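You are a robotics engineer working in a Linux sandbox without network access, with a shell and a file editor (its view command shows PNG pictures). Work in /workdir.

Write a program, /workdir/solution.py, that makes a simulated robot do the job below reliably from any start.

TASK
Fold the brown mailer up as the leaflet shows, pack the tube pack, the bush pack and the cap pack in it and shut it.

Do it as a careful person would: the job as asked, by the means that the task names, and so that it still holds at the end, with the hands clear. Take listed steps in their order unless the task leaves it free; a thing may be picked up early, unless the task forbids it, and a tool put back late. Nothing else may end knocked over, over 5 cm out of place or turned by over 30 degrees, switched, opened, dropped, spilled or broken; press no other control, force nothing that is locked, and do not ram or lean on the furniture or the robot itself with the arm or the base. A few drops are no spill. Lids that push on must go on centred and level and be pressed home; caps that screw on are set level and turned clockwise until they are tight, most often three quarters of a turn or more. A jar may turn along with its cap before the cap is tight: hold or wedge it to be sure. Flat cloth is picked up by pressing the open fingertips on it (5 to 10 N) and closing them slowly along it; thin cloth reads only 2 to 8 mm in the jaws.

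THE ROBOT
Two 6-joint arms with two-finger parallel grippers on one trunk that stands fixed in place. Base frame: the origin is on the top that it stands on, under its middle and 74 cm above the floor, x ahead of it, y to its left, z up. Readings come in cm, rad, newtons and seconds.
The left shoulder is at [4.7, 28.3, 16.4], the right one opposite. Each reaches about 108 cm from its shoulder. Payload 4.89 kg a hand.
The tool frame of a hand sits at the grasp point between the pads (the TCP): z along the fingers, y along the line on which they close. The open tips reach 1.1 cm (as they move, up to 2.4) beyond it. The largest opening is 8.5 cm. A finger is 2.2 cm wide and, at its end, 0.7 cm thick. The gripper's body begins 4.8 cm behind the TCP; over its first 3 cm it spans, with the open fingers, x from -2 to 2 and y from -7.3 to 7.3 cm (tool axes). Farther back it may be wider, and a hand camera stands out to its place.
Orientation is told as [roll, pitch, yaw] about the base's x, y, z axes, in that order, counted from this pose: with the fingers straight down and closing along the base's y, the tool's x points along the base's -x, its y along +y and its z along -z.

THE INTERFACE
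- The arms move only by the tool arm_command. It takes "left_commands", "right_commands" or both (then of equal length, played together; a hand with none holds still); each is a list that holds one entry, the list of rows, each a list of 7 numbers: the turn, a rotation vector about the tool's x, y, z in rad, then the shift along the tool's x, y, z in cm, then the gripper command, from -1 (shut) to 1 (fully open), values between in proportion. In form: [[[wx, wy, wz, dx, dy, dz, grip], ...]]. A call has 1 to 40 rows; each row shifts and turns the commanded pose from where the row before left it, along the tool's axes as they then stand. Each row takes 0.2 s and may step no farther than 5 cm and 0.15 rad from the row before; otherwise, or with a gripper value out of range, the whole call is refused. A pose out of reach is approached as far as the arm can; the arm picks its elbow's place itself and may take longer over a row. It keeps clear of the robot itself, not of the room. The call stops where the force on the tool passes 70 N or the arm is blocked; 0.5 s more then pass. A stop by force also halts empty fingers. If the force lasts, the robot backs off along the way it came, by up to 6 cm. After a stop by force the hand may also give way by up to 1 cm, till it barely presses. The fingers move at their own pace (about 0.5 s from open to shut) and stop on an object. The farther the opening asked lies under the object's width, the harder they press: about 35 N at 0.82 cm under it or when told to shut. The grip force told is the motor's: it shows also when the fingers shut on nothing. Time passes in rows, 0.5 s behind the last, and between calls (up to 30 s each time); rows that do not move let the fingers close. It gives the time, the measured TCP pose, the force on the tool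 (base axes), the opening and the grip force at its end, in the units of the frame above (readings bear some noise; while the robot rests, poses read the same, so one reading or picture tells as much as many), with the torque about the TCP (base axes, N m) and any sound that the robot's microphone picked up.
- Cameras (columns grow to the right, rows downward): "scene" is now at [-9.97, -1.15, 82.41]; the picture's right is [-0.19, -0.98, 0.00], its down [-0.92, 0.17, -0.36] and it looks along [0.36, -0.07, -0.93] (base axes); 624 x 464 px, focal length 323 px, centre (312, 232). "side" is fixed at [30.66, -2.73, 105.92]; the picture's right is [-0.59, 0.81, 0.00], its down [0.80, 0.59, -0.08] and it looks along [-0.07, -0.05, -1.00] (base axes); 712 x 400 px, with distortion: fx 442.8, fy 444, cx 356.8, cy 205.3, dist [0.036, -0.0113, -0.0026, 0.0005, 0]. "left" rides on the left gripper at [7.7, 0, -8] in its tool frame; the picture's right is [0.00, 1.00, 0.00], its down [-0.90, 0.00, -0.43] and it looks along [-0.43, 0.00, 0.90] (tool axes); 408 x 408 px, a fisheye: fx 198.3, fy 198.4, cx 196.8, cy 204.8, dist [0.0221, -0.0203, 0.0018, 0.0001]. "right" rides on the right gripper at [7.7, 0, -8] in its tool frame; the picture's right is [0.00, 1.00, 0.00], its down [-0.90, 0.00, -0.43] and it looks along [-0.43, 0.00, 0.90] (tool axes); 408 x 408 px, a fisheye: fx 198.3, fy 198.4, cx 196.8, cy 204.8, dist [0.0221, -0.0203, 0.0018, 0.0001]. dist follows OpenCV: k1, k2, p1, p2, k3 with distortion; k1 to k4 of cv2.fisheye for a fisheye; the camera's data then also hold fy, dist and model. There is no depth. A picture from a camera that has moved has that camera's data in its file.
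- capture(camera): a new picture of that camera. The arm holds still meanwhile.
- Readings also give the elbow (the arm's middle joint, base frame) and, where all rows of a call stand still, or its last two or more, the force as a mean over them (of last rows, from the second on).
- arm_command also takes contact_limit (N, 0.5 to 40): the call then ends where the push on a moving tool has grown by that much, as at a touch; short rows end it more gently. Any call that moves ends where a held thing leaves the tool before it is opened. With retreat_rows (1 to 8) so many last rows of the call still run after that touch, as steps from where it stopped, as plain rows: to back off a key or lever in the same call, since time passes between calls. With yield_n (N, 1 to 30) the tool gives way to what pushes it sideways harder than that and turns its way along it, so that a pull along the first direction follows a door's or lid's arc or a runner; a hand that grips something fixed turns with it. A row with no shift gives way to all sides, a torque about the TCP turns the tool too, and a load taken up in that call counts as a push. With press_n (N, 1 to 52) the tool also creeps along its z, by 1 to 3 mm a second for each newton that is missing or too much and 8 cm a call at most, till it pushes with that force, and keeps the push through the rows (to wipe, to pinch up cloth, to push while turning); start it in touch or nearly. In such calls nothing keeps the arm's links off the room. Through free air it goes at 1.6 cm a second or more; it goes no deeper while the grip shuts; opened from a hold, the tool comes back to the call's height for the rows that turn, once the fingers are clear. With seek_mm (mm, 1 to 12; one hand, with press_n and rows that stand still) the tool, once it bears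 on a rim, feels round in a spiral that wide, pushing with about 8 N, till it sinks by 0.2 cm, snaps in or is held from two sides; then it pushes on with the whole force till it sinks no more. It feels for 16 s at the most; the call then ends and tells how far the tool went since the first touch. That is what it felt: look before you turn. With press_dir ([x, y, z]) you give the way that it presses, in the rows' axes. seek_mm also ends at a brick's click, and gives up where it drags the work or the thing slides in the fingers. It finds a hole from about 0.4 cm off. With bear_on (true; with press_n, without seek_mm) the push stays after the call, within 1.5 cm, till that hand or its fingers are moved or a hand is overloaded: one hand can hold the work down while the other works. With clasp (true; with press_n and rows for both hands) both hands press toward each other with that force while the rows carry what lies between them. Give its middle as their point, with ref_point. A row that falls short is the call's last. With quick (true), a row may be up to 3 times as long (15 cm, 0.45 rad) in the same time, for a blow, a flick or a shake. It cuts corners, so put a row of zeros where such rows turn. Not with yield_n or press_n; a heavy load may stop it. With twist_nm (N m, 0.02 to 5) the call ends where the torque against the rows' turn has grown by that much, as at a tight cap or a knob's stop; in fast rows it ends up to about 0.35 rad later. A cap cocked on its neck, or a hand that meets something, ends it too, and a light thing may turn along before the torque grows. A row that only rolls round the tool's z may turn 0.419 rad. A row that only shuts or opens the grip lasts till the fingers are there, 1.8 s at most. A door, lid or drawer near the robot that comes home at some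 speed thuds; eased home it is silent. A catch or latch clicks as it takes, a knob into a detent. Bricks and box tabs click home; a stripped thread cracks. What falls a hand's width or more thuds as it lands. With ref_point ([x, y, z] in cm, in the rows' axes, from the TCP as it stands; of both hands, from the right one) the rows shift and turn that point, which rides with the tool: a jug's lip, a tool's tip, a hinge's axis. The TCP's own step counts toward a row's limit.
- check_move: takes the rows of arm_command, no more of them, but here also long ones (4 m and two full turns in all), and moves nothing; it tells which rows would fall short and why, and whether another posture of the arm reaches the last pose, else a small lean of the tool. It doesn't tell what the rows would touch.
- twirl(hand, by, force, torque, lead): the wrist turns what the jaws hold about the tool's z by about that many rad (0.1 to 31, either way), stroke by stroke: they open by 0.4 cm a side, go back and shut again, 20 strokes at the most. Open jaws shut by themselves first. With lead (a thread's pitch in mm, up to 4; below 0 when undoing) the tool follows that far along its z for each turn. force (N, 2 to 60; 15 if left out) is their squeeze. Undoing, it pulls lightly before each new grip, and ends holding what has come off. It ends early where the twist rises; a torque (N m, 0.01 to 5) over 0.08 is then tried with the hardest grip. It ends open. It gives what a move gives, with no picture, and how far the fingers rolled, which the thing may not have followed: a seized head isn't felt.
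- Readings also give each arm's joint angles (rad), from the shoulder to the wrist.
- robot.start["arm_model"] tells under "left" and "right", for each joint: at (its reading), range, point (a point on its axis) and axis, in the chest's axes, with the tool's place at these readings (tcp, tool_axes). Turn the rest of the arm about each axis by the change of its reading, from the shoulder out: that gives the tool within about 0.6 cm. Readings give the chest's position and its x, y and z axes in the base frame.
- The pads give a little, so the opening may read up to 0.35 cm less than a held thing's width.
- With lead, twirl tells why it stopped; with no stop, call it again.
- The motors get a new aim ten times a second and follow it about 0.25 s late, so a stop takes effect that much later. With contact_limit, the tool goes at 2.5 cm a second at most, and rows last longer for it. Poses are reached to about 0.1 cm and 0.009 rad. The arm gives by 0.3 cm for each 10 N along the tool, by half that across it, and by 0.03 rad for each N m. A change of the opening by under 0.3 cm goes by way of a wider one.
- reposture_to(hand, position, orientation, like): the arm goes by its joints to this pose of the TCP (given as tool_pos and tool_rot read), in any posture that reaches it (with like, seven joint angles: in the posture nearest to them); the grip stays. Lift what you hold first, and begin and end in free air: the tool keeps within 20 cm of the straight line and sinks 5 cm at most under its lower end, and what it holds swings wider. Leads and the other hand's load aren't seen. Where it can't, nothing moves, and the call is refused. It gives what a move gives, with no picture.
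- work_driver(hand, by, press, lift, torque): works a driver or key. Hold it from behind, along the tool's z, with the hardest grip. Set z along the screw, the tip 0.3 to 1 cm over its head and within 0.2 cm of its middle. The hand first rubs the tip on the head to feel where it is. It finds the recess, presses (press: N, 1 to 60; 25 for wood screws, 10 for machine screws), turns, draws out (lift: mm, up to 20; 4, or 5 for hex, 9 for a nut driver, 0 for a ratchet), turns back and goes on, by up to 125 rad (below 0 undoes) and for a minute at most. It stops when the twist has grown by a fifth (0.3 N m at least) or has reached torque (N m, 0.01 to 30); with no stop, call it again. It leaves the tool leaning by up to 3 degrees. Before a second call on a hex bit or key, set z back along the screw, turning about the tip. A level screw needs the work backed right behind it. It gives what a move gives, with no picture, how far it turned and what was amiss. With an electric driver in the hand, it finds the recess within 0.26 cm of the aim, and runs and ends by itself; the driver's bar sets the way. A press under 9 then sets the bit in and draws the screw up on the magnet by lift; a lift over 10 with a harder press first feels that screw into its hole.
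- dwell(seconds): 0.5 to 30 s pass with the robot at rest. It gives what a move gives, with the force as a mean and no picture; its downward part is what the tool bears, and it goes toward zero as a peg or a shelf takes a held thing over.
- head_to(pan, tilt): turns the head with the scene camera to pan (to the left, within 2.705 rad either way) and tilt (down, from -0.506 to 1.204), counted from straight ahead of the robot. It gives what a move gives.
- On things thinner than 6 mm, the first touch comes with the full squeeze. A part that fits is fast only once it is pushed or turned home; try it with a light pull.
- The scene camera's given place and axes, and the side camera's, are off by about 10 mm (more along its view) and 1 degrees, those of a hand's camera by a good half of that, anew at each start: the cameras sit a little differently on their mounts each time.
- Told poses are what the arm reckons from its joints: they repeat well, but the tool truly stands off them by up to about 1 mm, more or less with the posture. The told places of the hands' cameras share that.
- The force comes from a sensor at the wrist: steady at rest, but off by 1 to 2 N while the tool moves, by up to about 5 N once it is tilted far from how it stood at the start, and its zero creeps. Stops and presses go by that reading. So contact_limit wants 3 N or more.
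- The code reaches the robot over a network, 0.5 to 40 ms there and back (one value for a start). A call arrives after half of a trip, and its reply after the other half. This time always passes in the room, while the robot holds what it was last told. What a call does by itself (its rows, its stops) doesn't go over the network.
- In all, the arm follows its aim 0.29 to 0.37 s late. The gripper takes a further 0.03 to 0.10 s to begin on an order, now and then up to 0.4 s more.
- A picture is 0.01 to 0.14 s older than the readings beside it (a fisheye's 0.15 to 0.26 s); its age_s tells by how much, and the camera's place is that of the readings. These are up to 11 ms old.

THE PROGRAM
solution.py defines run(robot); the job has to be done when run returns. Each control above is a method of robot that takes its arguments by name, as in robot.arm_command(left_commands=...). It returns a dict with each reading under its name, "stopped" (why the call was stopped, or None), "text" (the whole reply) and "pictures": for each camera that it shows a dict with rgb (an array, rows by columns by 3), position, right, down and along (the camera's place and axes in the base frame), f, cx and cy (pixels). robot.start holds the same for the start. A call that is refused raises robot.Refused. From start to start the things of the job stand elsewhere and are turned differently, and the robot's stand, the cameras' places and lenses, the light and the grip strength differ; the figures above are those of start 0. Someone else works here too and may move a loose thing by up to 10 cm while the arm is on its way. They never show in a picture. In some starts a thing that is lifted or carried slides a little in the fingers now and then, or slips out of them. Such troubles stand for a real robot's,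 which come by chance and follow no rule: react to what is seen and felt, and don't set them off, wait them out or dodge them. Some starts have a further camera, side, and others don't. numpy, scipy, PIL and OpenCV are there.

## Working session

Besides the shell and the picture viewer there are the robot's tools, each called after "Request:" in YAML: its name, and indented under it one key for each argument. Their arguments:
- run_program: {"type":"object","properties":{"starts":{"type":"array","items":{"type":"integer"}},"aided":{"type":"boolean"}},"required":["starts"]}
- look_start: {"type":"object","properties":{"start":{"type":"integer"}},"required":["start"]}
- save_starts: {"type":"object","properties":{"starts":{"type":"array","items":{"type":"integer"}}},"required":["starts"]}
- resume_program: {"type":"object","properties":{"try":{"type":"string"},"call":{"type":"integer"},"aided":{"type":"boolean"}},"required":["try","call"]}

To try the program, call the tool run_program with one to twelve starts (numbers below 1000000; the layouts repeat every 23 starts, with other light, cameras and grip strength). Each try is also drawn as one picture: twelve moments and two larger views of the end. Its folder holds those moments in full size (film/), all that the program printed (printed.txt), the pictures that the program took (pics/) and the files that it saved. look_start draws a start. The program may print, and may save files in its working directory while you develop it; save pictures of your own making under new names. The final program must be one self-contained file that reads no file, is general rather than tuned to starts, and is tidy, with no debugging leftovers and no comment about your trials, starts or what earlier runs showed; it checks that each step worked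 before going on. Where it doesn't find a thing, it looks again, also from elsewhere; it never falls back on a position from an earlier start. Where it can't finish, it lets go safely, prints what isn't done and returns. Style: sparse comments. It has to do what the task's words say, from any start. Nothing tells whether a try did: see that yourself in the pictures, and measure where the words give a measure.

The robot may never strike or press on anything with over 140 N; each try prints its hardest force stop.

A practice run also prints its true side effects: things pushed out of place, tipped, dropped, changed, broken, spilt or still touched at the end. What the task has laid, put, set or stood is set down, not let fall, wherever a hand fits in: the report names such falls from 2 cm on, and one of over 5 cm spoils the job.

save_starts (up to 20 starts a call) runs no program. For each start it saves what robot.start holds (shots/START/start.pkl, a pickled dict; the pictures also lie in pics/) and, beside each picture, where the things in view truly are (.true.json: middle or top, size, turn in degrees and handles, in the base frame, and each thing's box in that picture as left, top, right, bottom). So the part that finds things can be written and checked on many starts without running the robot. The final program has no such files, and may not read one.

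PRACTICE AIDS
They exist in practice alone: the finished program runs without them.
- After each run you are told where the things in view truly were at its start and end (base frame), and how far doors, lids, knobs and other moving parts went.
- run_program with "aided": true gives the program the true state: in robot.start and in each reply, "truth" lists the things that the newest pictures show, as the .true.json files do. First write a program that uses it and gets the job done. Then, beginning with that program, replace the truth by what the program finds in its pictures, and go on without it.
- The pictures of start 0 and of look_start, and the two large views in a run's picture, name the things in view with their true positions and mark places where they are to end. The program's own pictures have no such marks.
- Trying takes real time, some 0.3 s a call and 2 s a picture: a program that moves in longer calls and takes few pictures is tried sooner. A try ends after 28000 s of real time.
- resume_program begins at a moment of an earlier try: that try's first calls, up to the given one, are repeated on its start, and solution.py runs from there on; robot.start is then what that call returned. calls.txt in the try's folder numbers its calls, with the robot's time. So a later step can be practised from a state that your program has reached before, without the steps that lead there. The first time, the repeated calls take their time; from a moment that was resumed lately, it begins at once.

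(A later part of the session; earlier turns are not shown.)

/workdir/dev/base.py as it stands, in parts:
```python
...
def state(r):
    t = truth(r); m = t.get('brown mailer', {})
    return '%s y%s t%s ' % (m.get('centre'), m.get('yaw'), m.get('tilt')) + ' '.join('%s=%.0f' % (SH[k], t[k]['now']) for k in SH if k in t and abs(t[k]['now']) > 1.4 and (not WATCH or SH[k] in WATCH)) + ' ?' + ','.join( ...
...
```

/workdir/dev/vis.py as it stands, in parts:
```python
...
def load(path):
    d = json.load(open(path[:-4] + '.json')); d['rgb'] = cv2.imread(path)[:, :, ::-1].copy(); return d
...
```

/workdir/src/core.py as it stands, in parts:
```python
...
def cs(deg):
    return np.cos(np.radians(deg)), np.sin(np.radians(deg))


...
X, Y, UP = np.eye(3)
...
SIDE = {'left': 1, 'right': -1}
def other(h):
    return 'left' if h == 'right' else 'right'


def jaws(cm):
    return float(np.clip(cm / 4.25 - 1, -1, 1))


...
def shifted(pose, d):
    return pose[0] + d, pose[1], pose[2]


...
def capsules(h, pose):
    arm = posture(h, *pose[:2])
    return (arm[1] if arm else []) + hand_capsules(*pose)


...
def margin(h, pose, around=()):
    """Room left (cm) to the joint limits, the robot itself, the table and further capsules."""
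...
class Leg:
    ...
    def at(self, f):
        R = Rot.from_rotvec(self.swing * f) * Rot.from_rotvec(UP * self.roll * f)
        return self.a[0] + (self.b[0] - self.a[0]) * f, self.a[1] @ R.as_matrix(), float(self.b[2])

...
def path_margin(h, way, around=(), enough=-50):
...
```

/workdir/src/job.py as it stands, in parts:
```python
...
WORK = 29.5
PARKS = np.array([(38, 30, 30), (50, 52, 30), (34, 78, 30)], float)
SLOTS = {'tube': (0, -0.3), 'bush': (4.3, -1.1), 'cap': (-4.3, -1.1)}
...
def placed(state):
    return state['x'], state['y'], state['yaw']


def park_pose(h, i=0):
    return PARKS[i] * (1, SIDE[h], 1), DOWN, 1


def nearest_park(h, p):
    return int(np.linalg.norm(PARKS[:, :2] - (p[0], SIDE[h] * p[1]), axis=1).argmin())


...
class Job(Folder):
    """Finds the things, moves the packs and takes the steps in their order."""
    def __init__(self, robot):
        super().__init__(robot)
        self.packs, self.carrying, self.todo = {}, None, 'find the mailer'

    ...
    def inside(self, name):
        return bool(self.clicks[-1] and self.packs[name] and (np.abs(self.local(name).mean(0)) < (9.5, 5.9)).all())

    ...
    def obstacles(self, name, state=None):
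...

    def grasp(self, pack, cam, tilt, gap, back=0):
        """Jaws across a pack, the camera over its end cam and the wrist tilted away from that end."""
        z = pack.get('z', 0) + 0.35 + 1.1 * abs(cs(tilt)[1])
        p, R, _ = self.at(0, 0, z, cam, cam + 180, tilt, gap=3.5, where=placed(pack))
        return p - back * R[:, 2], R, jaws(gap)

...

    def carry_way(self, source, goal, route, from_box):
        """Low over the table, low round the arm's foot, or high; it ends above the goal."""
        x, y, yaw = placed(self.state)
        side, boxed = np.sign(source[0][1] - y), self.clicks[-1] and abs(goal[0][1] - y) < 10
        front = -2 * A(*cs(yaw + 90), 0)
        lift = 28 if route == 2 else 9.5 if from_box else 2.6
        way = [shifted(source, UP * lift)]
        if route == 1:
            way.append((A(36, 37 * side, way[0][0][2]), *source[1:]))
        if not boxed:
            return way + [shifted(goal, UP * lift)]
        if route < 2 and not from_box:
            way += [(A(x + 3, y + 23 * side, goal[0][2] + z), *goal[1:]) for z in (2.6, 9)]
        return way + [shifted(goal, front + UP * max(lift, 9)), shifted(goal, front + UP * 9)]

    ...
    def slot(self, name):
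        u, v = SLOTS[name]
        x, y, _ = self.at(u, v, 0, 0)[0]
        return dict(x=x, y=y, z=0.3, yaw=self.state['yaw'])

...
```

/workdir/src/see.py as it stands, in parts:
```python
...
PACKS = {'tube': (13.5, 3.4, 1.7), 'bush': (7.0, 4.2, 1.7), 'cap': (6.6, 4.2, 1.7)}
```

View /workdir/pics/m.png

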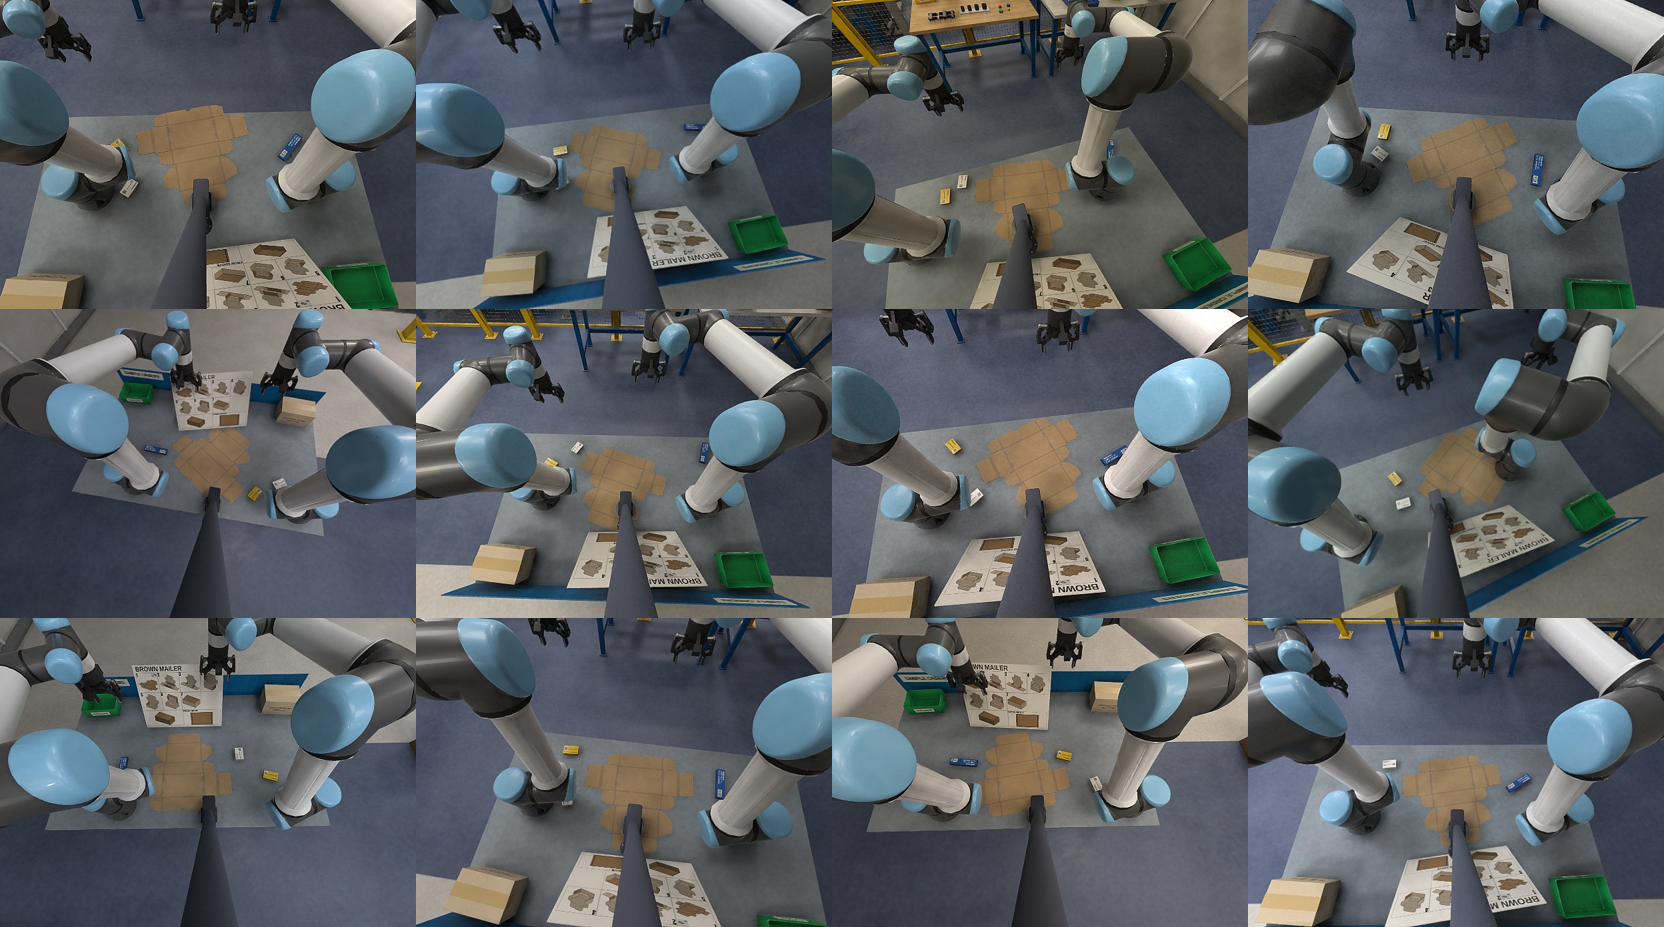

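```bash
cd /workdir/src; python3 - <<'E'
s=open('job.py').read()
s=s.replace("PARKS = np.array([(38, 30, 30), (50, 52, 30), (34, 78, 30)], float)","PARKS = np.array([(38, 30, 30), (58, 30, 40), (50, 54, 36), (34, 78, 36), (8, 86, 36)], float)")
a=s.index("    def grasp(self, pack"); b=s.index("    def carry_way(")
s=s[:a]+'''    def grasp(self, pack, grip, gap, back=0):
        """A grip is the side of the pack that the camera is over, the wrist's tilt away from it, and the width held."""
        cam, tilt, width = grip
        z = pack.get('z', 0) + 0.35 + 1.1 * abs(cs(tilt)[1])
        p, R, _ = self.at(0, 0, z, cam, cam + 180, tilt, gap=width, where=placed(pack))
        return p - back * R[:, 2], R, jaws(gap)

    def plan_carry(self, name, goals, grips):
        """The way to take a pack to one of the goals that leaves most room, or None."""
        pack, boxed, around, best = self.packs[name], self.inside(name), self.obstacles(name), (-0.5, None)
        for grip, idle, h in product(grips, range(len(PARKS)), SIDE):
            cost = 0.01 * abs(grip[1]) + 0.1 * idle + 0.5 * (grip[0] % 180 > 0) + 1.2 * self.failed.count((name, h, grip))
            need = max(best[0] + cost, -0.5)
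            near = around + capsules(other(h), park_pose(other(h), idle))
            hover, grasp = self.grasp(pack, grip, 8.5, 8), self.grasp(pack, grip, grip[2] + 2)
            if need > 1.45 or not boxed and margin(h, grasp, near) < need:
                continue
            start = nearest_park(h, hover[0])
            room = path_margin(h, [park_pose(h, start), shifted(hover, UP * (30 - hover[0][2])), hover], near, need)
            room = min(room, 1.5, 1.5 if boxed else margin(h, grasp, near))
            for (i, goal), flip, route in product(enumerate(goals), (0, 180), range(3)):
                extra = cost + 0.03 * i + 0.25 * route
                if room - extra > best[0]:
                    goal = {**goal, 'yaw': goal['yaw'] + flip}
                    way = self.carry_way(self.grasp(pack, grip, grip[2]), self.grasp(goal, grip, grip[2]), route, boxed)
                    score = min(room, path_margin(h, way, near, best[0] + extra)) - extra
                    if score > best[0]:
                        best = score, dict(hand=h, idle=idle, start=start, grip=grip, goal=goal, route=route)
        return best[1] and {**best[1], 'score': best[0]}

'''+s[b:]
s=s.replace("self.packs, self.carrying, self.todo = {}, None, 'find the mailer'","self.packs, self.failed, self.carrying, self.todo = {}, [], None, 'find the mailer'")
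open('job.py','w').write(s)
E
cat > ../dev/t7.py <<'E'
import sys,time
src='/workdir/src/'
exec(''.join(open(src+f).read() for f in ('core.py','see.py','view.py','job.py')))
import glob,json
j=Job.__new__(Job); j.packs={}; j.clicks={1:1,-1:1}; j.failed=[]
j.state=dict(x=29.5,y=0,yaw=90,front=85,back=86); j.state.update({(n,m):90 for n in ('outer','top','inner','front ear','back ear') for m in (1,-1)})
def show(p): return 'NONE' if not p else '%s i%d s%d c%d t%d r%d %.1f'%(p['hand'][0],p['idle'],p['start'],*p['grip'][:2],p['route'],p['score'])
for n in range(23):
    T={}
    for k in (n+46,n+23,n):
        for f in glob.glob(f'/workdir/shots/{k}/pics/*.true.json'):
            for t in json.load(open(f))['things']: T[t['name']]=t
    out='%2d'%n; j.packs={p:dict(x=t['centre'][0],y=t['centre'][1],yaw=t['yaw']) for p in PACKS for t in [T[p+' pack']]}
    for p in PACKS:
        t0=time.time(); pk=j.packs[p]
        plan=j.plan_carry(p,[j.slot(p)],[(c,t,PACKS[p][1]) for t in (0,15) for c in (0,180)])
        out+=' | %s %3.0f,%3.0f %-24s %.0fs'%(p[0],pk['x'],pk['y'],show(plan),time.time()-t0)
        j.packs[p]=None
    print(out,flush=True)
E
cd ..; python3 dev/t7.py
```

```text
 0 | t  18,-35 NONE                     0s | b  12, 20 l i0 s0 c0 t15 r1 1.1    0s | c   3, 26 r i4 s0 c180 t0 r0 0.9   0s
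 1 | t  22,-38 NONE                     0s | b  24, 34 r i1 s0 c0 t0 r0 0.2     0s | c   7, 28 NONE                     0s
 2 | t  26,-45 l i1 s0 c0 t15 r0 -0.4   0s | b  22, 29 r i1 s0 c0 t0 r0 0.9     0s | c   6, 29 NONE                     0s
 3 | t  28,-39 r i0 s0 c180 t15 r0 1.4  0s | b   7, 20 r i3 s0 c180 t15 r2 0.5  0s | c  23, 28 r i1 s0 c0 t0 r0 1.4     0s
 4 | t  23,-56 r i0 s3 c180 t15 r0 1.4  0s | b  23, 32 r i1 s0 c0 t15 r0 1.1    0s | c  28, 23 l i0 s0 c0 t0 r0 1.5     0s
 5 | t  22,-27 l i1 s0 c0 t0 r0 1.4     0s | b  25, 40 r i2 s0 c0 t15 r2 0.7    0s | c  34, 32 l i0 s0 c0 t0 r0 1.5     0s
 6 | t  15,-30 NONE                     0s | b  28, 36 l i0 s0 c0 t15 r0 1.4    0s | c  17, 36 NONE                     0s
 7 | t  20,-45 NONE                     0s | b  19, 25 r i4 s0 c180 t15 r0 0.9  0s | c   6, 23 r i3 s0 c0 t15 r2 0.5    0s
 8 | t  23,-44 l i1 s0 c180 t15 r0 -0.3 0s | b  26, 30 r i1 s0 c0 t0 r0 1.4     0s | c  15, 32 NONE                     0s
 9 | t  26, 38 r i1 s0 c180 t15 r0 1.2  0s | b  10,-21 l i4 s0 c180 t15 r2 -0.0 0s | c  17,-33 NONE                     0s
10 | t   0,-27 l i4 s0 c0 t0 r0 1.1     0s | b  21, 31 r i1 s0 c180 t15 r0 1.0  0s | c   0, 29 r i4 s0 c0 t15 r0 0.6    0s
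11 | t  19,-41 NONE                     0s | b  30, 41 l i0 s0 c0 t15 r1 1.1    0s | c  30, 30 r i1 s0 c0 t0 r0 1.4     0s
12 | t  34,-45 r i0 s0 c0 t0 r0 1.5     0s | b  24, 43 NONE                     0s | c  35, 29 l i0 s0 c0 t0 r0 1.5     0s
13 | t  29,-27 r i0 s0 c0 t0 r0 1.5     0s | b  23, 36 r i1 s0 c180 t15 r0 0.4  0s | c  33, 43 l i0 s0 c0 t0 r0 1.4     0s
14 | t  20,-38 NONE                     0s | b  34, 34 l i0 s0 c0 t0 r0 1.5     0s | c   9, 24 NONE                     0s
15 | t  27,-54 r i0 s2 c0 t15 r0 1.4    0s | b  15, 21 l i0 s0 c180 t15 r1 0.8  0s | c  31, 18 l i0 s0 c0 t0 r0 -0.4    0s
16 | t  27,-60 r i0 s3 c0 t15 r0 1.4    0s | b  23, 17 NONE                     0s | c   9, 16 l i0 s0 c0 t15 r1 1.1    0s
17 | t  30,-36 r i0 s0 c0 t15 r0 1.4    0s | b  35, 41 l i0 s0 c0 t0 r0 1.5     0s | c  18, 31 NONE                     0s
18 | t  24, 44 l i0 s0 c0 t15 r0 0.3    0s | b  19,-31 NONE                     0s | c  32,-16 NONE                     0s
19 | t  23,-36 l i1 s0 c0 t15 r0 -0.4   0s | b  31, 33 r i1 s0 c0 t0 r0 1.4     0s | c   8, 29 NONE                     0s
20 | t  27, 36 r i1 s0 c0 t15 r0 1.2    0s | b  30,-14 NONE                     0s | c  15,-28 l i4 s0 c180 t15 r0 0.9  0s
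21 | t  25,-44 r i0 s0 c180 t15 r0 1.3  0s | b   4, 24 r i3 s0 c0 t0 r0 0.7     0s | c  19, 30 NONE                     0s
22 | t  22,-30 l i1 s0 c0 t0 r0 1.4     0s | b  20, 36 NONE                     0s | c  33, 34 l i0 s0 c0 t0 r0 1.5     0s
```

```bash
cd /workdir; cat > dev/t8.py <<'E'
import sys,time
src='/workdir/src/'
exec(''.join(open(src+f).read() for f in ('core.py','see.py','view.py','job.py')))
import glob,json
j=Job.__new__(Job); j.packs={}; j.clicks={1:1,-1:1}; j.failed=[]
j.state=dict(x=29.5,y=0,yaw=90,front=85,back=86); j.state.update({(n,m):90 for n in ('outer','top','inner','front ear','back ear') for m in (1,-1)})
def T_(n):
    T={}
    for k in (n+46,n+23,n):
        for f in glob.glob(f'/workdir/shots/{k}/pics/*.true.json'):
            for t in json.load(open(f))['things']: T[t['name']]=t
    return {p:dict(x=t['centre'][0],y=t['centre'][1],yaw=t['yaw']) for p in PACKS for t in [T[p+' pack']]}
for n,p in ((0,'tube'),(1,'tube'),(1,'cap'),(22,'bush'),(17,'cap'),(12,'bush'),(6,'cap'),(19,'cap'),(14,'tube')):
    j.packs=T_(n); pk=j.packs[p]; res=[]
    around=j.obstacles(p)
    for cam,tilt,idle,h in product((0,180,90,270)[:2 if p=='tube' else 4],(0,15,-15,30,-30,45),range(5),SIDE):
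        grip=(cam,tilt,PACKS[p][cam%180==0]); near=around+capsules(other(h),park_pose(other(h),idle))
        g=j.grasp(pk,grip,grip[2]+2); m0=margin(h,g,near)
        if m0<-1: continue
        hv=j.grasp(pk,grip,8.5,8); hi=shifted(hv,UP*(30-hv[0][2]))
        res.append((round(m0,1),h[0],cam,tilt,idle,'hover %.1f high %.1f in %.1f'%(margin(h,hv,near),margin(h,hi,near),path_margin(h,[park_pose(h,0),hi],near))))
    print(n,p,pk)
    for r in sorted(res,key=lambda r:-min(r[0],1.5)+0.01*abs(r[3])+0.05*r[4])[:6]: print('   ',*r)
E
python3 dev/t8.py
```

```text
0 tube {'x': 18.3, 'y': -35.0, 'yaw': 138.0}
    1.9 l 180 -15 1 hover 2.0 high -50.0 in -50.0
    1.0 l 180 0 0 hover -0.2 high -2.9 in -3.1
    1.1 l 0 30 1 hover -50.0 high -50.0 in -50.0
    1.1 l 180 -30 1 hover -50.0 high -50.0 in -50.0
    1.1 l 180 -30 2 hover -50.0 high -50.0 in -50.0
    0.5 l 0 -15 4 hover -2.0 high -2.9 in -2.9
1 tube {'x': 22.3, 'y': -37.5, 'yaw': 138.0}
    3.9 l 0 15 1 hover 3.6 high -50.0 in -50.0
    4.4 l 180 -15 1 hover 3.6 high -50.0 in -50.0
    1.3 l 0 0 1 hover 0.8 high -2.7 in -2.7
    1.3 l 180 0 1 hover 0.8 high -2.7 in -2.7
    1.4 l 180 -15 2 hover 3.6 high -50.0 in -50.0
    0.9 l 0 0 0 hover -1.0 high -5.2 in -6.1
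1 cap {'x': 6.8, 'y': 28.3, 'yaw': 148.0}
    1.5 r 90 0 3 hover 2.3 high -3.2 in -3.2
    2.6 r 90 0 4 hover 2.6 high -2.1 in -2.1
    1.4 r 0 0 4 hover 0.7 high -2.1 in -2.1
    1.4 r 180 0 4 hover 0.7 high -2.1 in -2.1
    2.5 l 270 45 0 hover -0.3 high -0.4 in -0.4
    1.2 r 0 0 3 hover -1.6 high -3.2 in -3.2
22 bush {'x': 19.7, 'y': 36.3, 'yaw': 66.0}
    2.4 r 270 0 0 hover 1.3 high -4.1 in -4.1
    2.8 r 270 -15 0 hover -1.3 high -9.0 in -9.0
    4.9 r 270 -15 1 hover 5.5 high 2.4 in 2.4
    1.2 r 180 0 0 hover -0.3 high -4.1 in -4.1
    2.5 r 90 30 0 hover -2.0 high -7.2 in -7.2
    2.6 l 270 -30 0 hover 5.5 high 5.5 in 5.5
17 cap {'x': 17.9, 'y': 31.2, 'yaw': -173.0}
    3.0 r 180 -15 0 hover -1.4 high -8.1 in -8.1
    1.7 r 0 0 4 hover -0.7 high -3.8 in -3.8
    1.7 r 180 0 4 hover -0.7 high -3.8 in -3.8
    4.4 r 180 -15 1 hover 5.5 high 2.4 in 2.4
    1.8 r 90 0 4 hover 0.5 high -3.8 in -3.8
    2.0 l 90 -30 0 hover -1.2 high 7.4 in 7.2
12 bush {'x': 24.3, 'y': 42.7, 'yaw': 61.0}
    2.9 r 180 0 1 hover 3.1 high -50.0 in -50.0
    2.9 r 90 0 1 hover 3.1 high -50.0 in -50.0
    2.9 r 270 0 1 hover 3.1 high -50.0 in -50.0
    1.6 r 180 -15 0 hover 1.6 high -2.7 in -4.3
    5.1 r 90 15 1 hover 7.1 high -50.0 in -50.0
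    5.1 r 270 -15 1 hover 7.1 high -50.0 in -50.0
6 cap {'x': 17.1, 'y': 36.2, 'yaw': 58.0}
    3.0 r 270 -15 0 hover 0.0 high -6.1 in -7.4
    2.8 r 270 -15 1 hover 2.1 high 1.4 in 1.4
    2.6 r 270 -30 0 hover -0.4 high -5.6 in -5.6
    2.6 r 270 -30 1 hover 4.8 high 4.0 in 4.0
    1.6 l 90 45 0 hover 4.3 high 4.6 in 4.6
    1.6 l 90 45 1 hover 4.3 high 4.6 in 4.6
19 cap {'x': 8.5, 'y': 29.1, 'yaw': 14.0}
    2.1 r 270 0 4 hover 2.7 high -3.3 in -3.3
    2.1 l 270 -30 0 hover 3.9 high 5.4 in 5.4
    2.1 l 270 -30 1 hover 3.9 high 5.4 in 5.4
    2.1 l 270 -30 2 hover 3.9 high 5.4 in 5.4
    2.4 l 90 45 0 hover 1.4 high 5.1 in 5.1
    2.1 l 270 -30 3 hover 3.9 high 5.4 in 5.4
14 tube {'x': 20.3, 'y': -38.3, 'yaw': -66.0}
    1.6 l 180 0 0 hover 0.1 high -6.1 in -6.1
    1.9 l 180 15 1 hover -50.0 high -50.0 in -50.0
    0.0 l 180 15 0 hover -50.0 high -50.0 in -50.0
    -0.1 l 180 -15 0 hover -1.2 high 1.2 in 0.0
    -0.5 l 180 0 1 hover -1.0 high -3.5 in -3.5
    -0.8 l 0 0 0 hover -0.8 high -6.1 in -6.1
```

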